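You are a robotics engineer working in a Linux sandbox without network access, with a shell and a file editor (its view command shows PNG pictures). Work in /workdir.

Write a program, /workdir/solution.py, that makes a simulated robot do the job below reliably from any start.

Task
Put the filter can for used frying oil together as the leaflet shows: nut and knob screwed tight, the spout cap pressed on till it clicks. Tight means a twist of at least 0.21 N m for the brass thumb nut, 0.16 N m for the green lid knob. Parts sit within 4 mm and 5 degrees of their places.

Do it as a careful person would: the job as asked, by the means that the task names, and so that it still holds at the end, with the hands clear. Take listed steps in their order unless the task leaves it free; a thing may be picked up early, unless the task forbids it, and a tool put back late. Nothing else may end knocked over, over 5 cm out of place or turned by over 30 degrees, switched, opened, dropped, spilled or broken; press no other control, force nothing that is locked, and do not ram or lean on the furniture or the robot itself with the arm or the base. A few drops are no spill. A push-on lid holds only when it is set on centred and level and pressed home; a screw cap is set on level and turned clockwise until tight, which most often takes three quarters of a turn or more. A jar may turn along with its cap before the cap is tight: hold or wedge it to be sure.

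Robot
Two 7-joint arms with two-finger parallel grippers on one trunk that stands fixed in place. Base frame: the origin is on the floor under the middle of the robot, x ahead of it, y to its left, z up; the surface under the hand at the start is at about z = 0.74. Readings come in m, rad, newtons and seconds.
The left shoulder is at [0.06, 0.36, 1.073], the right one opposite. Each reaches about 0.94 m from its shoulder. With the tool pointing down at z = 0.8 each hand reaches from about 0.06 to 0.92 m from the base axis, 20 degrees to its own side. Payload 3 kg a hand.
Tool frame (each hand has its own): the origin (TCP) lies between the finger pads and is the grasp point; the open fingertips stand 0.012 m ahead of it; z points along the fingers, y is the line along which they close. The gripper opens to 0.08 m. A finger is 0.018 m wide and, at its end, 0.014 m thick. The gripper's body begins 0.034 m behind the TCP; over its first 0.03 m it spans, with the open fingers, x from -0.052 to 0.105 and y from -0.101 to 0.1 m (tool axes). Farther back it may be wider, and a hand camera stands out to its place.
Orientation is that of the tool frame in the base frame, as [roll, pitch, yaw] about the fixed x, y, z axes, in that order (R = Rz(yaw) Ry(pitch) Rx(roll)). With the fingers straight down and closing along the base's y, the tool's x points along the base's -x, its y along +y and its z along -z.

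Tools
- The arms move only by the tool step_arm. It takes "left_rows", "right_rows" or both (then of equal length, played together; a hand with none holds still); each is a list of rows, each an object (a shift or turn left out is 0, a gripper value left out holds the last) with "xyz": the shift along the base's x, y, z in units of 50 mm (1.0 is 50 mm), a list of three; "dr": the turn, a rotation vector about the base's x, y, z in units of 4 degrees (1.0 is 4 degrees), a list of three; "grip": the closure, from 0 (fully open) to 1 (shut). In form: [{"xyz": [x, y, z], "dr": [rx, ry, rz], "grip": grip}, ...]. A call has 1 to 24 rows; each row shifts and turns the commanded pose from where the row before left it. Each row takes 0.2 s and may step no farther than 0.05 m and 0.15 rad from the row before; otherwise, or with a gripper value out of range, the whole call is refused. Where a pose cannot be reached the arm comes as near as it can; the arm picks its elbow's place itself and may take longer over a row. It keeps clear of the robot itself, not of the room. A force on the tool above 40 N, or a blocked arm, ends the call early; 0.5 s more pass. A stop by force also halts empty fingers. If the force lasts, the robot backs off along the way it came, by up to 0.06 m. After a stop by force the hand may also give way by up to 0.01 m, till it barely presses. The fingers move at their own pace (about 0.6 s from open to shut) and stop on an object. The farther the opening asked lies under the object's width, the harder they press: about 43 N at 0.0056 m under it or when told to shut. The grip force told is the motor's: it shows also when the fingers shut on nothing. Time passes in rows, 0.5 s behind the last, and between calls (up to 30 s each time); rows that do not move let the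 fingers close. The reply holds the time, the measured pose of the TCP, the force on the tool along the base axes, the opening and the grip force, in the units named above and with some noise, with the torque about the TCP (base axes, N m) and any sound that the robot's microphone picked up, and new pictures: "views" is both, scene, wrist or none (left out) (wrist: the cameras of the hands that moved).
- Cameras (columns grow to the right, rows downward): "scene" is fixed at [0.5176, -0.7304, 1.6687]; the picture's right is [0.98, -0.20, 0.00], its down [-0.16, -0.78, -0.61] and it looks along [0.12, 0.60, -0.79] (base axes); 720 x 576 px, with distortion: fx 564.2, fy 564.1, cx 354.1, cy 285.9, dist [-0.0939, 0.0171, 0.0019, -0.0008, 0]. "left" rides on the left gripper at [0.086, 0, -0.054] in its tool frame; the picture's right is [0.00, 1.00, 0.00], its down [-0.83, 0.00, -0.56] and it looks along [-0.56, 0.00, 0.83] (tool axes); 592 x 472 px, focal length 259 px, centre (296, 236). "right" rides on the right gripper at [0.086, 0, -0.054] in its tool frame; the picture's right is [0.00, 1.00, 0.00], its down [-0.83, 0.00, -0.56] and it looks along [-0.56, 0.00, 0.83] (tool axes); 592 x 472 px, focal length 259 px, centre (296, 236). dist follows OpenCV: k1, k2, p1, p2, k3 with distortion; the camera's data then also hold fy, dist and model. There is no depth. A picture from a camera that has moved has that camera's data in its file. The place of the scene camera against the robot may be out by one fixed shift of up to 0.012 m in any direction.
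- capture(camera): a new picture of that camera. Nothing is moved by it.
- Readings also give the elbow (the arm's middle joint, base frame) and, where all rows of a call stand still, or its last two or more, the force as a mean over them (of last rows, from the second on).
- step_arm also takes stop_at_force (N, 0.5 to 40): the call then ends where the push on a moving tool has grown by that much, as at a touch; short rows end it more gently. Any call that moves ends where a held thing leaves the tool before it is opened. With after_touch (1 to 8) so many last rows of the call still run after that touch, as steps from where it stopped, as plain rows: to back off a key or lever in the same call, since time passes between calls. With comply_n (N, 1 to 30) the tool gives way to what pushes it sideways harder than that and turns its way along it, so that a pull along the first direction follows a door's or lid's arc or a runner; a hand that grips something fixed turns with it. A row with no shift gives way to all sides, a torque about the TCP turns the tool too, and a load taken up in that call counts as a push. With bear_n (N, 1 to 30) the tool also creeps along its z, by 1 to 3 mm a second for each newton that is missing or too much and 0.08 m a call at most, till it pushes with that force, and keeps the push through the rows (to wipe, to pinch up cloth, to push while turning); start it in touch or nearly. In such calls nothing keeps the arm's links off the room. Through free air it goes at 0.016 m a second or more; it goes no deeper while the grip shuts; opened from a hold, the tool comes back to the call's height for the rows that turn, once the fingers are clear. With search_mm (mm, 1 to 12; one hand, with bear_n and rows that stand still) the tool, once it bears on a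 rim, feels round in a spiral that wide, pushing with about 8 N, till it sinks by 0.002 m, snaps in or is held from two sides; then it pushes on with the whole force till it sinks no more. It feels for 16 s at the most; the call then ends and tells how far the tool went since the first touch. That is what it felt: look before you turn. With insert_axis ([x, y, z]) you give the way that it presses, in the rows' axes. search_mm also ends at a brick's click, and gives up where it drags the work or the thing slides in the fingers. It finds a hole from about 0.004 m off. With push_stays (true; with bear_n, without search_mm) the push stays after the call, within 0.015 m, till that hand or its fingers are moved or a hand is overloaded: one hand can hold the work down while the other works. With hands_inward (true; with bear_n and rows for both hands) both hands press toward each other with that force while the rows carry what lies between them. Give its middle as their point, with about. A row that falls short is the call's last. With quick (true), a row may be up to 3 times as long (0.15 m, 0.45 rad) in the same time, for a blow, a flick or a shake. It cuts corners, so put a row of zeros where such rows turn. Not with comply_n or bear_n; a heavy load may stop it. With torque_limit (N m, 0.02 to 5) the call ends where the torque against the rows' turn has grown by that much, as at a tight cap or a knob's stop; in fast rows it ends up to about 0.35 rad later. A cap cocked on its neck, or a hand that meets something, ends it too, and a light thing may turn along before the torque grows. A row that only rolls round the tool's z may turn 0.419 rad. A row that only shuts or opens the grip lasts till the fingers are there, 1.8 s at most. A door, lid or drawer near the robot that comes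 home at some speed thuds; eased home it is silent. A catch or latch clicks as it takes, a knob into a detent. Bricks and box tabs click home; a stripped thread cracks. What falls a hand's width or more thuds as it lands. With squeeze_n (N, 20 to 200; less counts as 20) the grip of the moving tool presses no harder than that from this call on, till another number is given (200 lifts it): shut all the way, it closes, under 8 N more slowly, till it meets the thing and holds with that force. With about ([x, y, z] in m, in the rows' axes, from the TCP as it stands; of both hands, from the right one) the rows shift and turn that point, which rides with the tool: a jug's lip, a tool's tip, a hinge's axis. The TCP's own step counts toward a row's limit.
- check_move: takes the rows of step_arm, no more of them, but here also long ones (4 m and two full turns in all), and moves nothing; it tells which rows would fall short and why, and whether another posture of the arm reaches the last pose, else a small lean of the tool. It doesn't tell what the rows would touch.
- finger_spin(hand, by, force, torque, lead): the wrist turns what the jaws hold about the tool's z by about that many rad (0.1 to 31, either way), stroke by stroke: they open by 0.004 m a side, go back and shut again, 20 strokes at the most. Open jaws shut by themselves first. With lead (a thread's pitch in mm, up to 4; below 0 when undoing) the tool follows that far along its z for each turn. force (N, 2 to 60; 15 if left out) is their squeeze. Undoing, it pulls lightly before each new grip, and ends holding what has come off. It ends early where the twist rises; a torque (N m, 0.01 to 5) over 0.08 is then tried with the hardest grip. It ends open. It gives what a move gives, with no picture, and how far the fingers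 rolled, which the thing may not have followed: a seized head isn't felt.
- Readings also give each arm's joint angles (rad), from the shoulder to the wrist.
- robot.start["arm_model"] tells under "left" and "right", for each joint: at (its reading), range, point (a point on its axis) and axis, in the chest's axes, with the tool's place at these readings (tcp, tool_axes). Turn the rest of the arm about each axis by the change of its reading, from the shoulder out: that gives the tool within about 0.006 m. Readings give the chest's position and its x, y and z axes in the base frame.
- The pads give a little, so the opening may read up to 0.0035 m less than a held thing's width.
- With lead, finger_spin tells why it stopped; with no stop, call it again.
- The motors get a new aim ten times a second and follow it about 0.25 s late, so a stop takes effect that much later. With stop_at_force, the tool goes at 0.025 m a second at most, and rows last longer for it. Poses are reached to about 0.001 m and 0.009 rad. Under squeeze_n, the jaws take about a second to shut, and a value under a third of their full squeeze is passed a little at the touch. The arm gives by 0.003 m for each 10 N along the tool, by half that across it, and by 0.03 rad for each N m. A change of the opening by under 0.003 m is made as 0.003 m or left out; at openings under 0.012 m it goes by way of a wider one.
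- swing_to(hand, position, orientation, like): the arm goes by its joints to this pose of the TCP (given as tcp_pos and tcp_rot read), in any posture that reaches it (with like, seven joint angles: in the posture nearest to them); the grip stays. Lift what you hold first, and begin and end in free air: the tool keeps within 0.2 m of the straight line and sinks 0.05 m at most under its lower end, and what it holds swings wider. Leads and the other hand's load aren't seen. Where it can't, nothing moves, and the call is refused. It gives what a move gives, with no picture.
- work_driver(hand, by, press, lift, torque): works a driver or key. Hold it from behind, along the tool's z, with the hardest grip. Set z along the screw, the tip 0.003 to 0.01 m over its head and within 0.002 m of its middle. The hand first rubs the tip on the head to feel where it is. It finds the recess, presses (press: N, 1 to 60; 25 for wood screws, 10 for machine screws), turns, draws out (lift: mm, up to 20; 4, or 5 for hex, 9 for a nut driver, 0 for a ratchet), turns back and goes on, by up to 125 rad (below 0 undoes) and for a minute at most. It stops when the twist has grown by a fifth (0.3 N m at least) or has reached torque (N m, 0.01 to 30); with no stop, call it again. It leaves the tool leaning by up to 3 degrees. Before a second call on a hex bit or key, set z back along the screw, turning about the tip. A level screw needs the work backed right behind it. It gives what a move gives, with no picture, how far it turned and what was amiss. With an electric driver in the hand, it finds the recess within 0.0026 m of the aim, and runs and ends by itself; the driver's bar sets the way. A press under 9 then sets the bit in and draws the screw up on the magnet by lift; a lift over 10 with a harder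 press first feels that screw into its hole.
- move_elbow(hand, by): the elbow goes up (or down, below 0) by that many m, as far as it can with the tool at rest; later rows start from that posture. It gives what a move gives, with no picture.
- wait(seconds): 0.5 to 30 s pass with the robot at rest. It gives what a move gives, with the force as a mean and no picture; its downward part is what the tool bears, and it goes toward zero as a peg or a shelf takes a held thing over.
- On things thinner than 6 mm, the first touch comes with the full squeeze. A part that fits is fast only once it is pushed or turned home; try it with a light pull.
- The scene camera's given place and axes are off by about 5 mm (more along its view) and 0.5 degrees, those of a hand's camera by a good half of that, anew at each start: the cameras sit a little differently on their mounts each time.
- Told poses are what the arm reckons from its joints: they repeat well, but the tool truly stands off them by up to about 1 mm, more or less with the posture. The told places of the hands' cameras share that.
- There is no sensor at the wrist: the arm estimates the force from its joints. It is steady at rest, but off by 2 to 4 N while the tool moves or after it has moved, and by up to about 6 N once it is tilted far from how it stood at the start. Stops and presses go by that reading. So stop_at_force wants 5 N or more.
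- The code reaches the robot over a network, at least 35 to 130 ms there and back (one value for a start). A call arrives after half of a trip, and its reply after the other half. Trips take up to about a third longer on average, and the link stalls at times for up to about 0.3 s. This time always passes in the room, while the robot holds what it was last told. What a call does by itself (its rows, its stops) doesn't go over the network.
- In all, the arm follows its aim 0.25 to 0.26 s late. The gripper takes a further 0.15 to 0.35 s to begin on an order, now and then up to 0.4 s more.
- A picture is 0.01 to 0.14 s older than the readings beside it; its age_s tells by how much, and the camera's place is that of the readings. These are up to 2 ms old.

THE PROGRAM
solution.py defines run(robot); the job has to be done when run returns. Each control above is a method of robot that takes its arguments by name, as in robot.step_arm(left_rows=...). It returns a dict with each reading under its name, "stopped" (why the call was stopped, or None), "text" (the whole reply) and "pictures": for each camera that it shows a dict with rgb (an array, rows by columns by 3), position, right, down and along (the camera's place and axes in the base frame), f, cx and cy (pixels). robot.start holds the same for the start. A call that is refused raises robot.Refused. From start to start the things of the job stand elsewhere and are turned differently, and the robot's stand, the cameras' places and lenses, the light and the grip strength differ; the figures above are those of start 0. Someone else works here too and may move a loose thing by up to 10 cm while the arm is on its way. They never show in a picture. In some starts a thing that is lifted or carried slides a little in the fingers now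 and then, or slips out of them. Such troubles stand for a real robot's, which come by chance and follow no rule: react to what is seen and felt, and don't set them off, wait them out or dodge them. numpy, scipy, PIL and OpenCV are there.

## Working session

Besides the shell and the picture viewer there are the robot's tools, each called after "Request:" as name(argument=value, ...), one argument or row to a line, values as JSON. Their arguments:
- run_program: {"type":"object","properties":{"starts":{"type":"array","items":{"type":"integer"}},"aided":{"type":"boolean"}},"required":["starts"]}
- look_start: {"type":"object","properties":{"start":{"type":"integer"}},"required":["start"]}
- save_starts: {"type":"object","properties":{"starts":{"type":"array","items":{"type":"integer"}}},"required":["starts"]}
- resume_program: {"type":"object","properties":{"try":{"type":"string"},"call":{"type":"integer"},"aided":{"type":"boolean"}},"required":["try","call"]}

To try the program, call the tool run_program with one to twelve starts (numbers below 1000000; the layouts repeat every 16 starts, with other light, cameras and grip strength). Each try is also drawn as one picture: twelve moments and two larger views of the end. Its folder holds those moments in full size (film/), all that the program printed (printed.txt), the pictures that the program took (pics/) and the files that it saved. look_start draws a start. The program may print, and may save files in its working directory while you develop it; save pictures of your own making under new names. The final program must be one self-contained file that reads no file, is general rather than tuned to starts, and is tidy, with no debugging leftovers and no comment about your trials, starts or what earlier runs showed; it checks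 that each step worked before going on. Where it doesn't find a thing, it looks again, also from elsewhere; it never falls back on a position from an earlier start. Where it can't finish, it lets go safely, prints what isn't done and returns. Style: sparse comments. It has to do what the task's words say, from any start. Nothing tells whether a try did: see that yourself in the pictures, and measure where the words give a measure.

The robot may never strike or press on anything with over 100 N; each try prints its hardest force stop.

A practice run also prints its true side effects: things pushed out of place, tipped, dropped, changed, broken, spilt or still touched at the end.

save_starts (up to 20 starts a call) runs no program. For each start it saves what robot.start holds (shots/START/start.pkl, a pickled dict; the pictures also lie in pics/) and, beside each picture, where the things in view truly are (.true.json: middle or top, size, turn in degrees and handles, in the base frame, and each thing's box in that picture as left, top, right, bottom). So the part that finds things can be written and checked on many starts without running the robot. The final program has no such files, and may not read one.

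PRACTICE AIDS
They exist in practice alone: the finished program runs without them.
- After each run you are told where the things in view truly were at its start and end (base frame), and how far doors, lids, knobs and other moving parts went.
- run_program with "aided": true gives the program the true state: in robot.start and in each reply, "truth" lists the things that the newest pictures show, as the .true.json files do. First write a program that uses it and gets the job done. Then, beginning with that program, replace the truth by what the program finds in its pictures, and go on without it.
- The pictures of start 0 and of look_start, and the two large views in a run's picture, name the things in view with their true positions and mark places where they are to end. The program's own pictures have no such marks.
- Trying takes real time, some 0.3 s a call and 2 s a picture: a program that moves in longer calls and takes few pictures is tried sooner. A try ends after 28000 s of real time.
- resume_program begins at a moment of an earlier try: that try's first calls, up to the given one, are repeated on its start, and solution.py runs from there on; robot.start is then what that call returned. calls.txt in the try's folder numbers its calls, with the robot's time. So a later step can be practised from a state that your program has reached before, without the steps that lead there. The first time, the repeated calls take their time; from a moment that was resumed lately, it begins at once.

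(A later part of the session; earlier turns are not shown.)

```bash
cd /workdir && cat src/h_plan.py
```

```text
# How a part is handled. Lengths in m from the part's axis and underside.
#   reach, tips: where the fingertips go; roll: the hand's outward lean along a sloping wall.
#   width: the opening on the part; wide: the opening to come and go with.
#   lean: the most that the hand may lean, about its closing line, when the part is put in.
#   meet, rest: how far above its seat the part first meets the can, and is let go.
Grip = namedtuple("Grip", "reach tips roll width wide lean meet rest")
GRIPS, UNDERSIDE_GRIPS = (
    {part: Grip(*vec(*values) * [MM, MM, DEG, MM, MM, DEG, MM, MM]) for part, values in table.items()} for table in (
        {BOWL: (65.3, 59.5, 0, 2, 30, 12, 30, 0),
         CARTRIDGE: (0, 20.5, 0, 56.7, 67, 3, 41, 13.5),
         NUT: (0, 6.5, 0, 29.5, 44, 3, 12, 8),
         SIEVE: (57.7, 8.8, 13, 4.5, 30, 6, 24, 18),
         LID: (0, 18.5, 0, 25, 42, 26, 8, 0),
         KNOB: (0, 13.5, 0, 30.7, 46, 3, 12, 3),
         CAP: (0, 3, 0, 21, 36, 31, 13, 1)},
        {BOWL: (0, 12, 0, 67, 80, 0, 0, 0),
         LID: (54.8, 4.8, 0, 2, 16, 0, 0, 0)}))
# How far, in degrees, the hand may lean off a large part's axis on its top and on its underside.
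MOST_LEAN = {(BOWL, False): 41, (BOWL, True): 56, (SIEVE, False): 1, (LID, False): 41, (LID, True): 41}
STEEPEST = 68 * DEG
BANDS = {CARTRIDGE: 14 * MM, NUT: 11.5 * MM, KNOB: 21 * MM, CAP: 10 * MM}
# A thumb screw: the height at which it is held, the lead of its thread, the press that keeps
# what it is screwed to from turning along, and the twist to reach.
Thread = namedtuple("Thread", "held lead press twist")
THREADS = {NUT: Thread(19 * MM, 1.25 * MM, 15, 0.25), KNOB: Thread(25 * MM, 0.95 * MM, 16, 0.2)}
HANDLE_WIDTH, HANDLE_WIDE = 0.0145, 0.044
HOVER = 0.05
SLIDES = [vec(x, y, 0) * MM for x in range(-210, 130, 35) for y in range(-90, 100, 30) if x or y]
SPINS = np.arange(24) * 15 * DEG
X, Y = np.eye(3)[:2]
CORNERS = box_points(BODY_BOXES)

Plan = namedtuple("Plan", "cost name hold R")


def stands(pose):
    return pose.tilt() < 25 * DEG


def lean_of(hold):
    return np.arctan2(hold.axis[0], -hold.axis[2])


def grip_for(part, hold):
    return UNDERSIDE_GRIPS[part] if part in UNDERSIDE_GRIPS and hold.axis[2] > 0 else GRIPS[part]


def holds(part, pose):
    """The poses in the tool's frame in which the part can be taken as it rests, each with a cost."""
    for lean in np.arange(-180, 180, 5) * DEG:
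        R, below = rot(lean * Y) @ DOWN, abs(lean) > np.pi / 2
        cost = 3 * abs(lean) if stands(pose) else 6 * abs(lean) + 8 * max(0, abs(lean) - STEEPEST)
        if abs(abs(lean) - pose.tilt()) > (36 * DEG if stands(pose) else STEEPEST):
            continue
        if part.small and not stands(pose):
            for back, along in product(vec(0, 3.5, 7) * MM, vec(0, 4) * MM):
                toward_hand = (back + max(0, part.radius - 0.022)) * -R[:, 2] + along * np.sign(np.cos(lean)) * UP
                yield cost + (back / 0.006) ** 2 + along / 0.004, Pose(0 * UP, UP).into(BANDS[part] * UP + toward_hand, R)
        elif min(abs(lean), np.pi - abs(lean)) < MOST_LEAN.get((part, below), -1 if below else 36) * DEG:
            grip = (UNDERSIDE_GRIPS if below else GRIPS)[part]
            height = grip.tips + (10.5 * np.cos(lean) + 9 * abs(np.sin(lean)) * np.sign(np.cos(lean))) * MM
            for side in (1, -1) if grip.reach else (1,):
                yield cost, Pose(0 * UP, UP).into(vec(0, side * grip.reach, height), rot(-side * grip.roll * X) @ R)


def grasps(part, pose):
    return [(cost, (name, hold)) for cost, hold in holds(part, pose) for name in SIDE]


def frame(axis, across):
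    y = unit(across - (across @ axis) * axis)
    return np.c_[np.cross(y, axis), y, axis]


def tool_poses(hold, pose):
    """Poses of the tool, all round the part's axis, that have the held part at that pose."""
    across = unit(np.cross(UP, pose.axis)) if pose.tilt() > 0.01 else Y
    there, held = frame(pose.axis, across), frame(hold.axis, Y)
    turns = [there @ rot(spin * UP) @ held.T for spin in SPINS]
    return [(pose.foot - R @ hold.foot, R) for R in turns]


def tool_pose(hold, pose, near):
    """The pose of the tool, turned least from near, that has the held part at that pose."""
    R = swing(near @ hold.axis, pose.axis) @ near
    return pose.foot - R @ hold.foot, R


def cheapest(options, extra):
    """The (cost, option) that is cheapest once extra(option), which is never negative, is added."""
    best = (np.inf, None)
    for cost, option in sorted(options, key=lambda o: o[0]):
        if cost >= best[0]:
            break
        best = min(best, (cost + extra(option), option), key=lambda b: b[0])
    return best


class Planner:
    """Chooses hands and their poses by reach and room."""

    def __init__(self, scene, cloud):
        self.scene, self.cloud = scene, cloud

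    def tightness(self, name, boxes, poses, least, ample=0.012):
        cost = 0
        for p, R in poses:
            gap = self.scene.gap(self.cloud, name, boxes, p, R)
            if gap < least:
                return np.inf
            cost = max(cost, 2 * max(0, 1 - gap / ample) ** 2)
        return cost

    def reach(self, name, part, hold, pose, least=2.5 * MM, bias=lambda p, R: 0):
        """The cost and the turn of the tool with which that hand best has the part at that pose."""
        boxes = hand_boxes(grip_for(part, hold).wide)
        options = [(strain(name, p, R) + strain(name, p - HOVER * R[:, 2], R) + bias(p, R), (p, R))
                   for p, R in tool_poses(hold, pose)
                   if -R[2, 2] > np.cos(STEEPEST) and p[2] + (CORNERS @ R[2]).min() > TABLE]
        cost, best = cheapest(options, lambda o: self.tightness(
            name, boxes, [(o[0] - back * o[1][:, 2], o[1]) for back in (0, 0.02, HOVER)], least))
        return cost, best and best[1]

    def put_in(self, name, part, hold):
        """The cost and the turn of the tool for putting the held part into its place."""
        if abs(lean_of(hold)) > GRIPS[part].lean:
            return np.inf, None
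        # The cap's hand comes from the spout's side with its camera low, which leaves room for the other hand.
        if part is CAP and (SIDE[name] * self.scene.spout[1] < 0 or lean_of(hold) > 0):
            return np.inf, None
        pose = Pose(self.scene.seat(part).at(GRIPS[part].rest + 8 * MM * (part is SIEVE)), UP)
        # A part that is screwed on starts with the wrist wound back.
        return self.reach(name, part, hold, pose, 0.1 * MM,
                          lambda p, R: 2 * (part in THREADS) * (1 - SIDE[name] * posture(name, p, R).roll / ROLL_SPAN))

    def put_down(self, name, part, hold, spots):
        """The cost and the tool's pose for leaving the held part at one of the spots, as upright as may be."""
        lean, boxes, best = lean_of(hold), hand_boxes(grip_for(part, hold).wide), (np.inf, None)
        least = max(0, abs(lean) - STEEPEST)
        for tip in np.arange(least, min(abs(lean), 112 * DEG if part.small else 82 * DEG) + 0.01, 5 * DEG):
            level = swing(DOWN @ rot(np.sign(lean) * tip * Y) @ hold.axis, UP) @ DOWN
            pose = hold.out_of(0 * UP, level)
            offset = -flat(part.middle(pose)) - part.lowest(pose) * UP
            if 8 * (tip - least) < best[0] and offset[2] + (CORNERS @ level[2]).min() > 0:
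                options = [(cost + 8 * (tip - least) + strain(name, p, R) + strain(name, p + 0.1 * UP, R), (p, R))
                           for (cost, spot), turn in product(spots, rot(SPINS[::2, None] * UP))
                           for p, R in [(spot + turn @ offset, turn @ level)]]
                best = min(best, cheapest(options, lambda o: self.tightness(
                    name, boxes, [(o[0] + 3 * MM * UP - back * o[1][:, 2], o[1]) for back in (0, HOVER)], 3 * MM)),
                    key=lambda b: b[0])
        return best

    def direct(self, part, pose, options):
        """The best way to take the part that lets the same hand put it in."""
        def total(option):
            name, hold = option
            cost = self.put_in(name, part, hold)[0]
            return cost if cost == np.inf else cost + self.reach(name, part, hold, pose)[0]

        cost, best = cheapest(options, total)
        return best and Plan(cost, *best, self.reach(best[0], part, best[1], pose)[1])

    def detour(self, part, pose, options):
        """The best way to take the part so as to put it down again where it can be taken better."""
        spots = self.good_spots(part)

        def total(option):
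            name, hold = option
            cost = self.reach(name, part, hold, pose)[0]
            return cost if cost == np.inf else cost + self.put_down(name, part, hold, spots)[0]

        cost, best = cheapest(options if spots else [], total)
        return best and Plan(cost, *best, self.reach(best[0], part, best[1], pose)[1])

    def good_spots(self, part):
        """The free spots from which the part can go straight into its place."""
        return [(cost, spot) for cost, spot in self.scene.free_spots(part)
                if self.direct(part, Pose(spot, UP), grasps(part, Pose(spot, UP)))]

    def take(self, part, options=None):
        pose = self.scene.poses[part]
        options = options or grasps(part, pose)
        return self.direct(part, pose, options) or not self.scene.in_place(part) and self.detour(part, pose, options)

    def freeing_shift(self, part):
        """The nearest shift of the can after which the part can be taken and put in; or None."""
        scene, pose = self.scene, self.scene.poses[part]
        bare = Planner(scene, scene.rest_cloud(part))
        usable = ((cost, (name, hold)) for cost, (name, hold) in sorted(grasps(part, pose), key=lambda o: o[0])
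                  if scene.rides(part) or bare.reach(name, part, hold, pose)[0] < np.inf)
        options = list(islice(usable, 40))

        def helpful():
            for shift in sorted(SLIDES, key=norm):
                trial = copy(scene)
                trial.shift_can(shift)
                plan = self.slide(shift) and Planner(trial, trial.cloud(part)).take(part, options)
                if plan:
                    yield plan.cost + 20 * norm(shift), shift

        return cheapest(islice(helpful(), 6), lambda _: 0)[1] if options else None

    def slide(self, shift):
        """The hand, and its pose on the can's handle, with which the can slides freely by shift; or None."""
        scene, boxes = self.scene, hand_boxes(HANDLE_WIDE)
        steps = np.linspace(0, 1, int(norm(shift) / 0.01) + 2)[1:, None] * shift
        rest, can = cKDTree(scene.rest_cloud()), scene.can_cloud()
        room = [rest.query(can + step, distance_upper_bound=0.02)[0].min() for step in steps]
        if min(room) < min(0.008, rest.query(can)[0].min()):
            return None
        options = []
        for name, lean, half_turn in product(SIDE, vec(30, 40, 50, 60) * DEG, (0, np.pi)):
            R = rot(lean * np.cross(scene.spout, UP)) @ rot((bearing(scene.spout) + half_turn) * UP) @ DOWN
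            p = scene.seat(CAN).foot + (68 * UP - 82 * scene.spout) * MM - 0.025 * R[:, 2]
            poses = [(p - HOVER * R[:, 2], R), (p, R), (p + shift, R)]
            options.append((lean + sum(strain(name, *pose) for pose in poses), (name, p, R)))
        clear = Planner(scene, rest.data)

        def tight(option):
            name, p, R = option
            return (self.tightness(name, BODY_BOXES, [(p, R)], 3 * MM)
                    + clear.tightness(name, boxes, [(p + step, R) for step in [-HOVER * R[:, 2], *steps]], 5 * MM))

        return cheapest(options, tight)[1]

    def vantage(self, arm, part, pose, eyes, lowest, slant):
        """A pose of the hand from which the part shows well, from another side than from the eyes."""
        middle, boxes = part.middle(pose), hand_boxes(arm.opening, arm.load)
        outward, corners = unit(flat(middle - shoulder(arm.name))), box_points(boxes)
        others = self.scene.others(part)
        options = []
        for yaw, lean, aim in product(SPINS[::2], vec(0, 15, 30) * DEG, vec(34, 19, 4) * DEG):
            R = rot(lean * np.cross(outward, UP)) @ rot(yaw * UP) @ DOWN
            line = R @ vec(np.sin(aim), 0, -np.cos(aim))
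            low = (corners - LENS) @ R[2]
            nearest = max(0.15 + 1.1 * part.radius, (lowest - middle[2] - low.min()) / line[2])
            for distance in (nearest, nearest + 0.06):
                p = middle + distance * line - R @ LENS
                cost = strain(arm.name, p, R) + 8 * distance + lean + 4 * (between(line, UP) - slant) ** 2
                cost += sum(3 * max(0, 1 - between(line, unit(eye - middle)) / 0.9) for eye in eyes)
                cost += 0.15 * norm(rotvec(R @ arm.R.T)) + 2 * (1 - abs(unit(flat(line)) @ pose.axis)) * (not stands(pose))
                options.append((cost, (p, R)))

        def hidden(option):
            tight = self.tightness(arm.name, boxes, [option], 0.015, 0.03)
            if tight == np.inf:
                return tight
            sight = Sight(arm.camera, *option, arm.opening, arm.load)
            points = part.contour(pose, sight.eye, 0.012)[0]
            points = points[~part.hides(pose, points, sight.eye)]
            seen = sight.shows(points)
            for other, place in others:
                seen &= ~other.hides(place, points, sight.eye)
            return tight + 5 * (1 - seen.mean())

        return cheapest(options, hidden)[1]
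```

```bash
cd /workdir && sed -n 1,290p src/i_job.py
```

```text
MATES = {BOWL: CAN, CARTRIDGE: BOWL, NUT: BOWL, SIEVE: BOWL, LID: SIEVE, KNOB: LID, CAP: SPOUT}
TIPPED = rot(14 * DEG * Y) @ DOWN
# Where each hand looks from, turned how far inward and with which opening: first, and while something is missing.
STATIONS = [[(0.56, 0.24, 0, 0.08), (0.7, 0.24, 0, 0.04), (0.45, 0.38, 0, 0.06)],
            [(0.76, 0.17, 90, 0.08), (0.55, 0.2, 90, 0.08)],
            [(0.42, 0.05, 0, 0.08), (0.62, 0.03, 0, 0.08), (0.66, 0.4, 0, 0.08)]]


def held_pose(part, hold, view):
    """The score and the pose, in the tool's frame, that the hand's camera makes of the held part."""
    view = copy(view)
    view.load = None
    p, R = view.tool
    give, lean = (2 * MM, (3 if grip_for(part, hold).reach else 0.5) * MM, 2 * MM), (0.04, 0.15, 0.04)
    found = []
    for turn, sink in product(vec(0, -8, 8) * DEG, vec(0, 4) * MM):
        guess = hold.out_of(sink * UP, rot(turn * Y)).out_of(p, R)
        pose = fit(part, guess, [view], give=give, lean=lean, axes=R, reaches=(8, 6, 4, 3, 2, 2))
        found.append((quality(part, pose, [view]) - 0.1 * bool(turn or sink), pose.into(p, R)))
    return max(found, key=lambda f: f[0])


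class Job:
    def __init__(self, robot):
        readings = dict(robot.start)
        self.arms = {name: Arm(robot, name, readings) for name in SIDE}
        self.scene, self.calibrated = Scene(), False
        self.fastened, self.sightings, self.misses = set(), {}, 0

    def planner(self, part=None, arm=None):
        """A planner that keeps clear of all but the part and, for one arm, of the other hand."""
        clouds = [self.scene.cloud(part)]
        if arm:
            other = self.arms[OTHER[arm.name]]
            clouds.append(other.p + box_points(hand_boxes(other.opening), 5) @ other.R.T)
        return Planner(self.scene, np.vstack(clouds))

    # Getting about

    def travel(self, arm, p, R, within=3 * MM):
        """Goes up, across and down, as high as it takes to pass over everything."""
        boxes, levels = hand_boxes(arm.opening, arm.load), np.arange(max(arm.p[2], p[2]), 1.25, 0.015)
        # The robot keeps its hands apart by itself if no way is well clear of the other one.
        for planner, level in product((self.planner(arm=arm), self.planner()), levels):
            stops = [(arm.p, arm.R), (flat(arm.p) + level * UP, arm.R), (flat(p) + level * UP, R)]
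            if planner.tightness(arm.name, boxes, way(arm.name, stops[1], stops[2], 0.025), 0.01) < np.inf:
                break
        else:
            raise Trouble(f"the {arm.name} hand has no clear way")
        # Below the can's top the hand feels its way down, since things may have been moved.
        safe = self.scene.height() + 0.01 - (box_points(boxes) @ R[2]).min()
        stops.append((flat(p) + np.clip(safe, p[2], level) * UP, R))
        stride = 0.025 if arm.load else 0.04
        arm.follow([pose for a, b in zip(stops, stops[1:]) for pose in way(arm.name, a, b, stride)])
        arm.raise_elbow()
        if arm.p[2] > p[2] + 5 * MM and arm.feel(p - arm.p, 5 * MM, 9):
            arm.shift(0.04 * UP)
            raise Lost(f"something is in the {arm.name} hand's way")
        arm.move(p, R, within)

    def park(self, arm):
        p = vec(0.52, 0.42 * SIDE[arm.name], 1.15)
        if norm(arm.p - p) > 0.02:
            self.travel(arm, p, rot(-SIDE[arm.name] * 80 * DEG * UP) @ DOWN, 0.02)

    def use(self, name):
        self.park(self.arms[OTHER[name]])
        return self.arms[name]

    # Looking

    def survey(self, wanted, views):
        """Looks over the whole table for the can and the loose parts, from more places if need be."""
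        scene = self.scene
        self.sightings.clear()
        for stations in STATIONS:
            for name in SIDE:
                arm = self.use(name)
                for x, y, yaw, opening in stations:
                    self.travel(arm, vec(x, y * SIDE[name], 1.1), rot(-SIDE[name] * yaw * DEG * UP) @ TIPPED, 0.02)
                    if not arm.load:
                        arm.grip(opening)
                    views.append(arm.look())
            if stations is STATIONS[1] and CAN in scene.poses:
                views += self.look_at(arm, scene.top(), scene.poses[scene.top()], 0.1)
            if not self.calibrated:
                for arm in self.arms.values():
                    arm.camera.calibrate([view for view in views if view.camera is arm.camera])
                boards = [find_board(views, colour) for colour in ("purple board", "green board")]
                scene.boards, scene.leaflet = [b for b in boards if b is not None], find_leaflet(views)
                self.calibrated = True
            score = self.identify(views, wanted)
            if score > 0.62:
                return
        if not score or wanted not in scene.poses and not self.holder():
            raise Lost(f"the {wanted.name if score else 'can'} is not to be seen")

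    def identify(self, views, wanted):
        """Finds the can and the loose parts; returns how sure the wanted one is, or 0 if the can is not found."""
        scene, top, held = self.scene, self.scene.top(), self.holder() and self.holder().load.part
        loose = [part for part in sorted(STEPS, key=lambda part: -part.radius)
                 if part not in scene.fitted and part not in self.fastened and part is not held]
        known, scene.poses, scores = scene.poses, {}, {}

        def find(part, least):
            if part not in scene.poses:
                scores[part], pose = scene.locate(part, views, known.get(part), part is wanted)
                scene.poses.update({part: pose} if scores[part] > least else {})

        for least, part in product((SURE, LIKE_ENOUGH), [top] + [part for part in loose if not part.small]):
            find(part, least)
        can = scene.poses.get(top)
        # The part whose turn it is may have come to rest on the can and hide its top.
        if not can and wanted in scene.poses and scene.rides(wanted):
            can = scene.poses[wanted] if scene.poses[wanted].tilt() < 4 * DEG else known.get(top)
        if not can:
            scene.poses = known
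            return 0
        scene.spout = 0 * UP
        self.note_can(can.foot, views)
        scene.poses.update({part: scene.seat(part) for part in self.fastened})
        for part in sorted((part for part in loose if part.small), key=lambda part: part is wanted):
            find(part, LIKE_ENOUGH)
        # What is out of sight is still kept clear of, and looked for first, where it was.
        scene.poses.update({part: known[part] for part in loose if part in known and part not in scene.poses})
        return max(scores[wanted], 0.01) if wanted in loose else 1

    def note_can(self, middle, views):
        scene = self.scene
        covers = [(part, Pose(flat(middle) + (TABLE + part.seat) * UP, UP)) for part in scene.fitted if not part.small]
        scene.spout = find_spout(flat(middle) + TABLE * UP, views, covers, scene.spout)
        scene.put_can(middle)

    def look_at(self, arm, part, pose, slant=0.55):
        """Two close pictures of the part from different sides."""
        planner, views = self.planner(arm=arm), []
        over_can = norm(flat(pose.foot - self.scene.seat(CAN).foot)) < 0.12 and pose.foot[2] > TABLE + 0.05
        lowest = self.scene.height() + 0.02 if over_can or part is CAN else TABLE + 0.06
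        for _ in range(2):
            vantage = planner.vantage(arm, part, pose, [view.eye for view in views], lowest, slant)
            if vantage is None:
                raise Trouble(f"the {arm.name} hand cannot get a look at the {part.name}")
            self.travel(arm, *vantage)
            views.append(arm.look())
        return views

    def check_seen(self, part, pose, views):
        others = self.scene.others(part)
        for view in views:
            found = support(part, pose, [view], others)
            if len(found) > 12 and found.mean() < 0.33:
                raise Lost(f"the {part.name} is not where it was", views[-1:])

    def measure_loose(self, part, views, anew):
        """Fits a part that lies about, where it was or, if anew, wherever and however it shows best."""
        scene, others = self.scene, self.scene.others(part)
        guess = scene.poses.pop(part)
        if anew:
            score, guess = scene.locate(part, views, guess)
            if score < LIKE_ENOUGH:
                raise Lost(f"the {part.name} is not where it was", views[-1:])
        pose = levelled(part, fit(part, guess, views, others, give=(0.005, 0.005, 0.003)), views, scene.ground, others)
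        self.check_seen(part, pose, views)
        scene.poses[part] = pose
        return pose

    def measure_level(self, part, guess, views):
        """Fits a part of the can that stands level at a known height."""
        scene = self.scene
        pose = shift_to_fit(part, guess, views, scene.others(part), 0.01)
        pose = fit(part, pose, views, scene.others(part), give=(0.005, 0.005, 0.7 * MM), lean=(0.005,) * 3)
        self.check_seen(part, pose, views)
        return pose

    def measure_top(self, views):
        scene, top = self.scene, self.scene.top()
        scene.put_can(shift_to_fit(top, scene.poses[top], views, (), 0.01).foot)
        pose = self.measure_level(top, scene.poses[top], views)
        scene.put_can(pose.foot)
        return pose

    def measure_can(self, views):
        """Follows small shifts and turns of the can."""
        self.note_can(self.measure_top(views).foot, views)

    def measure_mate(self, part, views):
        """Where the part is to go, by what it goes onto."""
        scene = self.scene
        if part is CAP:
            pose = self.measure_level(SPOUT, scene.seat(SPOUT), views)
            scene.spout = unit(flat(pose.foot - scene.seat(CAN).foot))
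        else:
            pose = self.measure_top(views)
        return Pose(flat(pose.at(part.seat + GRIPS[part].meet - MATES[part].seat)) + (TABLE + part.seat) * UP, UP)

    def check_load(self, arm, view):
        """Follows the held part if it has slid in the fingers; returns whether the picture bears the hold out."""
        part, hold, seen = arm.load
        score, now = held_pose(part, seen, view)
        slid = part.middle(now) - part.middle(seen)
        if score < 0.25:
            return False
        if not part.small:
            arm.load = view.load = Load(part, now, now)
        elif norm(np.cross(slid, unit(part.middle(seen) - LENS))) > 0.9 * MM:
            axis = swing(seen.axis, now.axis) @ hold.axis if between(seen.axis, now.axis) > 5 * DEG else hold.axis
            arm.load = view.load = Load(part, Pose(part.middle(hold) + slid - axis * part.height / 2, axis), now)
        return True

    # Taking up and putting down

    def holder(self):
        return next((arm for arm in self.arms.values() if arm.load), None)

    def plan(self, part):
        plan = self.planner(part).take(part)
        if not plan:
            self.make_room(part)
            raise Lost(f"the can had to be moved for the {part.name}")
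        return plan

    def close_in(self, arm, p, R, name):
        """Brings the open fingers round the thing from just behind it, feeling for anything in the way."""
        arm.move(p - 0.03 * R[:, 2], R)
        if arm.feel(p - arm.p, 3 * MM) and norm(arm.p - p) > 2 * MM:
            arm.shift(-HOVER * R[:, 2])
            raise Lost(f"the fingers met something on their way to the {name}")
        arm.move(p, R)

    def clasp(self, arm, width, wide, name):
        arm.grip(0)
        if not max(0.6 * MM, width - 2.5 * MM) < arm.opening < width + 2.5 * MM:
            arm.grip(wide)
            arm.shift(-HOVER * arm.R[:, 2])
            raise Lost(f"the grip on the {name} is wrong")

    def make_room(self, part):
        """Slides the can by its handle to the nearest place at which the part can be taken and put in."""
        scene, planner = self.scene, self.planner()
        shift = planner.freeing_shift(part)
        if shift is None:
            raise Lost(f"neither hand can take the {part.name}")
        arm = self.use(planner.slide(shift)[0])
        arm.grip(HANDLE_WIDE)
        self.measure_can(self.look_at(arm, scene.top(), scene.poses[scene.top()]))
        aim = self.planner().slide(shift)
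        if aim is None or aim[0] != arm.name:
            raise Trouble("the can's handle is out of reach")
        _, p, R = aim
        self.travel(arm, p - HOVER * R[:, 2], R)
        self.close_in(arm, p, R, "handle")
        self.clasp(arm, HANDLE_WIDTH, HANDLE_WIDE, "handle")
        arm.feel(shift, 5 * MM, 18)
        scene.shift_can(arm.p - p)
        arm.grip(HANDLE_WIDE)
        arm.shift(-HOVER * R[:, 2])

    def pick(self, part):
        scene, name = self.scene, self.plan(part).name
        if part is CAP and SPOUT not in self.sightings:
            arm = self.use("left" if scene.spout[1] > 0 else "right")
            arm.grip(0.08)
            views = self.look_at(arm, SPOUT, scene.seat(SPOUT))
            self.measure_can(views)
            self.measure_mate(CAP, views)
            self.sightings[SPOUT] = views
        arm = self.use(name)
        arm.grip(0.08)
        views = self.look_at(arm, part, scene.poses[part])
        pose = self.measure_loose(part, views, anew=True)
        if scene.in_place(part):
            return
        _, name, hold, R = self.plan(part)
        arm, grip = self.use(name), grip_for(part, hold)
        p, R = tool_pose(hold, pose, R)
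        self.travel(arm, p - HOVER * R[:, 2], R)
        arm.grip(grip.wide)
        pose = self.measure_loose(part, views + [arm.look()], anew=False)
        self.close_in(arm, *tool_pose(hold, pose, R), part.name)
        self.clasp(arm, grip.width, grip.wide, part.name)
        taken = scene.poses.pop(part).into(arm.p, arm.R)
        hold = Pose(vec(taken.foot[0], hold.foot[1], taken.foot[2]), unit(vec(taken.axis[0], hold.axis[1], taken.axis[2])))
        arm.load, self.misses = Load(part, hold, held_pose(part, hold, arm.look())[1]), 0
        arm.shift(0.035 * UP, 6 * MM)
        self.check_load(arm, arm.look())

    def put_down(self, arm):
        """Leaves the held part between the arms, upright or as nearly so as the hand can turn it."""
        scene, (part, hold, _) = self.scene, arm.load
        planner = self.planner(part, arm)
```

```bash
cd /workdir && sed -n 290,540p src/i_job.py
```

```text
        planner = self.planner(part, arm)
        aim = (planner.put_down(arm.name, part, hold, planner.good_spots(part))[1]
               or planner.put_down(arm.name, part, hold, scene.free_spots(part))[1])
        if aim is None:
            raise Trouble(f"there is no room to put the {part.name} down")
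        p, R = aim
        self.travel(arm, p + 0.03 * UP, R)
        arm.feel(-0.04 * UP, 2 * MM)
        arm.shift(0.5 * MM * UP)
        spot = flat(part.middle(hold.out_of(arm.p, arm.R)))
        arm.grip(grip_for(part, hold).wide)
        scene.poses[part] = Pose(spot + scene.ground(spot[None])[0] * UP, UP)
        arm.shift(-(HOVER if part.small else 2 * HOVER) * arm.R[:, 2])

    # Putting in

    def put_in(self, arm):
        """Sets the held part into its place; returns False if it is not held right for that."""
        scene, part = self.scene, arm.load.part
        grip, mate = GRIPS[part], MATES[part]
        R = self.planner(part).put_in(arm.name, part, arm.load.hold)[1]
        if R is None or self.misses > 1:
            return False
        views = [view for view in self.sightings.get(mate, []) if view.camera is arm.camera]
        if self.misses:
            views = self.look_at(arm, mate, scene.seat(mate))
        above = max(grip.meet + 0.025, (scene.height() + 0.014 - scene.seat(part).foot[2]) * (part is not CAP))
        self.travel(arm, *tool_pose(arm.load.hold, Pose(scene.seat(part).at(above), UP), R))
        if part is CAP:
            self.steady_can(self.arms[OTHER[arm.name]])
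        views.append(arm.look())
        if not self.check_load(arm, views[-1]) or abs(lean_of(arm.load.hold)) > grip.lean + 2 * DEG:
            return False
        seat = self.measure_mate(part, views)
        arm.sounds.clear()
        self.lower(arm, seat, above)
        if part in THREADS:
            scene.poses[part] = Pose(seat.at(grip.rest), UP)
            self.screw(arm, part)
            return True
        if part is CAP:
            self.press_home(arm)
        elif part is not CARTRIDGE:
            arm.shift(MM * UP)
        arm.grip(grip.wide)
        scene.poses[part] = seat
        arm.shift(0.04 * UP)
        return True

    def lower(self, arm, seat, above):
        """Lowers the held part onto its place, feeling for anything in the way."""
        part, hold, _ = arm.load
        grip = GRIPS[part]

        def aim(height):
            return tool_pose(hold, Pose(seat.at(height), UP), arm.R)

        def height():
            return hold.out_of(arm.p, arm.R).foot[2] - seat.foot[2]

        # The hand cannot follow the cartridge to the bowl's floor: it is let go on the post.
        lands = part is not CARTRIDGE
        arm.move(*aim(above))
        touched = arm.feel(aim(grip.meet + 4 * MM)[0] - arm.p, 4 * MM)
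        if not touched:
            arm.move(*aim(grip.meet + 4 * MM), within=0.25 * MM)
            touched = arm.feel((grip.rest - 8 * MM * lands - height()) * UP)
        short = height() > grip.rest + min(4 * MM, 0.55 * (grip.meet - grip.rest))
        if short or lands and not touched:
            arm.shift((above - height()) * UP)
            self.misses += 1
            raise Trouble(f"the {part.name} {'stops short of' if short else 'does not meet'} its place")

    def grip_screw(self, arm, part, middle, height, yaw):
        """Takes hold of a thumb screw on its thread, from just above."""
        p, R = flat(middle) + (TABLE + part.seat + THREADS[part].held + height) * UP, rot(yaw * UP) @ DOWN
        arm.move(p + 4 * MM * UP, R, 2 * MM, 0.04)
        arm.raise_elbow()
        arm.move(p, R)
        self.clasp(arm, GRIPS[part].width, GRIPS[part].wide, part.name)

    def reach_screw(self, part):
        """Brings an open hand round a thumb screw that is on its thread."""
        _, name, hold, R = self.plan(part)
        arm = self.use(name)
        p, R = tool_pose(hold, self.scene.poses[part], R)
        arm.grip(GRIPS[part].wide)
        self.travel(arm, p + HOVER * UP, R)
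        self.close_in(arm, p + 4 * MM * UP, R, part.name)
        return arm

    def screw(self, arm, part):
        """Turns the part stroke by stroke, pressing so that what is under it stays put, until it is tight."""
        thread, foot = THREADS[part], self.scene.poses[part].foot
        left, press, twist, tight = foot[2] - TABLE - part.seat, thread.press, 0, 0
        straight = bearing(foot - shoulder(arm.name)) + SIDE[arm.name] * ROLL_MIDDLE
        for stroke in range(40):
            near = twist > 0.1 or left <= 0
            if not arm.load:
                # Short strokes start crosswise in turn, so that each grip brings the part back to the middle.
                roll = 0.3 + 0.78 * (-1) ** stroke if near else 2.2
                self.grip_screw(arm, part, foot, max(left, 0), straight + roll)
            room = ROLL_SPAN + SIDE[arm.name] * (arm.read("joint angles")[6] - ROLL_MIDDLE) - 0.1
            count, angle = (6, 9 * DEG) if near else (int(np.clip(room / (12 * DEG), 1, 21)), 12 * DEG)
            arm.load = None
            arm.step([row()] * 3 + [row(turn=-angle * UP)] * count, bear_n=press if near else 8)
            twist = arm.read("ft_torque")[2]
            arm.grip(GRIPS[part].wide)
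            twist -= arm.read("ft_torque")[2]
            arm.shift(0.012 * UP)
            left -= count * angle / (2 * np.pi) * thread.lead
            tight += near and twist >= thread.twist
            press = min(press + 1.5 * bool(near and 0.1 < twist < thread.twist), 26)
            if tight == 2:
                break
        arm.shift(0.04 * UP)
        self.scene.poses[part] = self.scene.seat(part)
        if tight < 2:
            raise Lost(f"the {part.name} does not get tight")
        self.fastened.add(part)

    def steady_can(self, arm):
        """Bears on the knob with shut fingers, so that the can does not tip under the push on its spout."""
        scene = self.scene
        planner, boxes = self.planner(KNOB, arm), hand_boxes(0)
        knob = scene.seat(KNOB).at(KNOB.height)
        outward, options = unit(flat(knob - shoulder(arm.name))), []
        for yaw, lean in product(SPINS, vec(0, 10, 20, 30) * DEG):
            R = rot(lean * np.cross(outward, UP)) @ rot(yaw * UP) @ DOWN
            p = knob + (0.012 + 0.008 * np.sin(lean)) * UP
            options.append((strain(arm.name, p + 0.02 * UP, R) + 3 * lean, (p, R)))
        aim = cheapest(options, lambda o: planner.tightness(arm.name, boxes, [o, (o[0] + 0.03 * UP, o[1])], 0.01, 0.03))[1]
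        if aim is None:
            raise Trouble("the other hand cannot steady the can")
        p, R = aim
        arm.grip(0)
        self.travel(arm, p + 0.02 * UP, R, MM)
        if not arm.feel(-0.028 * UP) or abs(arm.p[2] - p[2]) > 6 * MM:
            arm.shift(0.04 * UP)
            raise Lost("the knob is not where it was")
        arm.step([row()] * 10, bear_n=22, push_stays=True)

    def press_home(self, arm):
        """Pushes the cap down in small steps until it clicks."""
        start = arm.read("contact_force")[2]
        for _ in range(14):
            clicked = any("snap" in sound or "click" in sound for sound in arm.sounds)
            arm.step([row(-1.2 * MM * UP), row(), row()])
            if clicked:
                return self.fastened.add(CAP)
            if arm.read("contact_force")[2] - start > 30 and not arm.sounds:
                break

    def check_fitted(self, arm, part):
        """Looks whether the part sits level and at its height."""
        scene = self.scene
        views = self.look_at(arm, part, scene.poses[part])
        if part.small and part is not CAP:
            self.measure_can(views)
        others = scene.others(part)
        pose = shift_to_fit(part, scene.poses[part], views, others, 0.008)
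        pose = fit(part, pose, views, others, give=(0.005,) * 3, lean=(0.02 if part.small else 0.1,) * 3)
        self.check_seen(part, pose, views)
        scene.poses[part] = pose
        if not scene.in_place(part):
            # What has clicked or is tight must not be pulled at: it is looked for again instead.
            raise (Lost if part in self.fastened else Trouble)(f"the {part.name} does not sit right")
        if pose.foot[2] > TABLE + part.seat + 2.5 * MM:
            self.fastened.discard(part)
            raise Trouble(f"the {part.name} is not down yet")
        scene.fitted.append(part)
        scene.put_can(scene.poses[scene.top()].foot)
        self.sightings[scene.top()] = views

    def fit_part(self, part):
        scene, arm = self.scene, None
        for _ in range(10):
            if self.holder():
                arm = self.use(self.holder().name)
                if not self.put_in(arm):
                    self.put_down(arm)
            elif not scene.in_place(part):
                self.pick(part)
            elif part in THREADS and part not in self.fastened:
                arm = self.reach_screw(part)
                self.screw(arm, part)
            else:
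                return self.check_fitted(self.use(arm.name if arm else self.plan(part).name), part)
        raise Trouble(f"the {part.name} cannot be taken the right way")

    def centre_lid(self, part):
        """Looks whether the play of the parts has left the lid off the can's axis, and draws it back by its knob."""
        scene = self.scene
        for _ in range(4):
            arm = self.use(self.plan(part).name)
            arm.grip(0.08)
            views = self.look_at(arm, CAN, scene.poses[CAN], 0.9)
            lid = self.measure_level(LID, scene.poses[LID], views)
            scene.put_can(lid.foot)
            can = self.measure_level(CAN, scene.poses[CAN], views)
            off = flat(lid.foot - can.foot)
            if norm(off) < 1.8 * MM:
                return
            arm = self.reach_screw(part)
            yaw = min(bearing(off) + vec(1, -1) * np.pi / 2, key=lambda a: strain(arm.name, arm.p, rot(a * UP) @ DOWN))
            self.grip_screw(arm, part, can.foot, 0, yaw)
            arm.grip(GRIPS[part].wide)
            arm.shift(0.04 * UP)
            scene.put_can(can.foot)
        raise Trouble("the lid does not stay in the middle")

    def persist(self, step, part):
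        """Tries the step a few times, looking anew when something is lost; returns whether it worked."""
        last = None
        for _ in range(12):
            try:
                if isinstance(last, Lost) or part not in self.scene.poses and not self.holder():
                    self.survey(part, getattr(last, "views", []))
                step(part)
                return True
            except Trouble as trouble:
                print(f"{part.name}: {trouble}")
                last = trouble
        return False

    def withdraw(self):
        for arm in sorted(self.arms.values(), key=lambda arm: not arm.load):
            try:
                if arm.load:
                    self.put_down(self.use(arm.name))
                self.park(arm)
            except Trouble as trouble:
                print(f"{arm.name} hand: {trouble}")


def run(robot):
    job = Job(robot)
    done = all(job.persist(job.fit_part, part) for part in STEPS) and job.persist(job.centre_lid, KNOB)
    job.withdraw()
    left = [part.name for part in STEPS if part not in job.scene.fitted] or ["centring the lid"]
    print("The can is put together." if done else "Not done: " + ", ".join(left))
```

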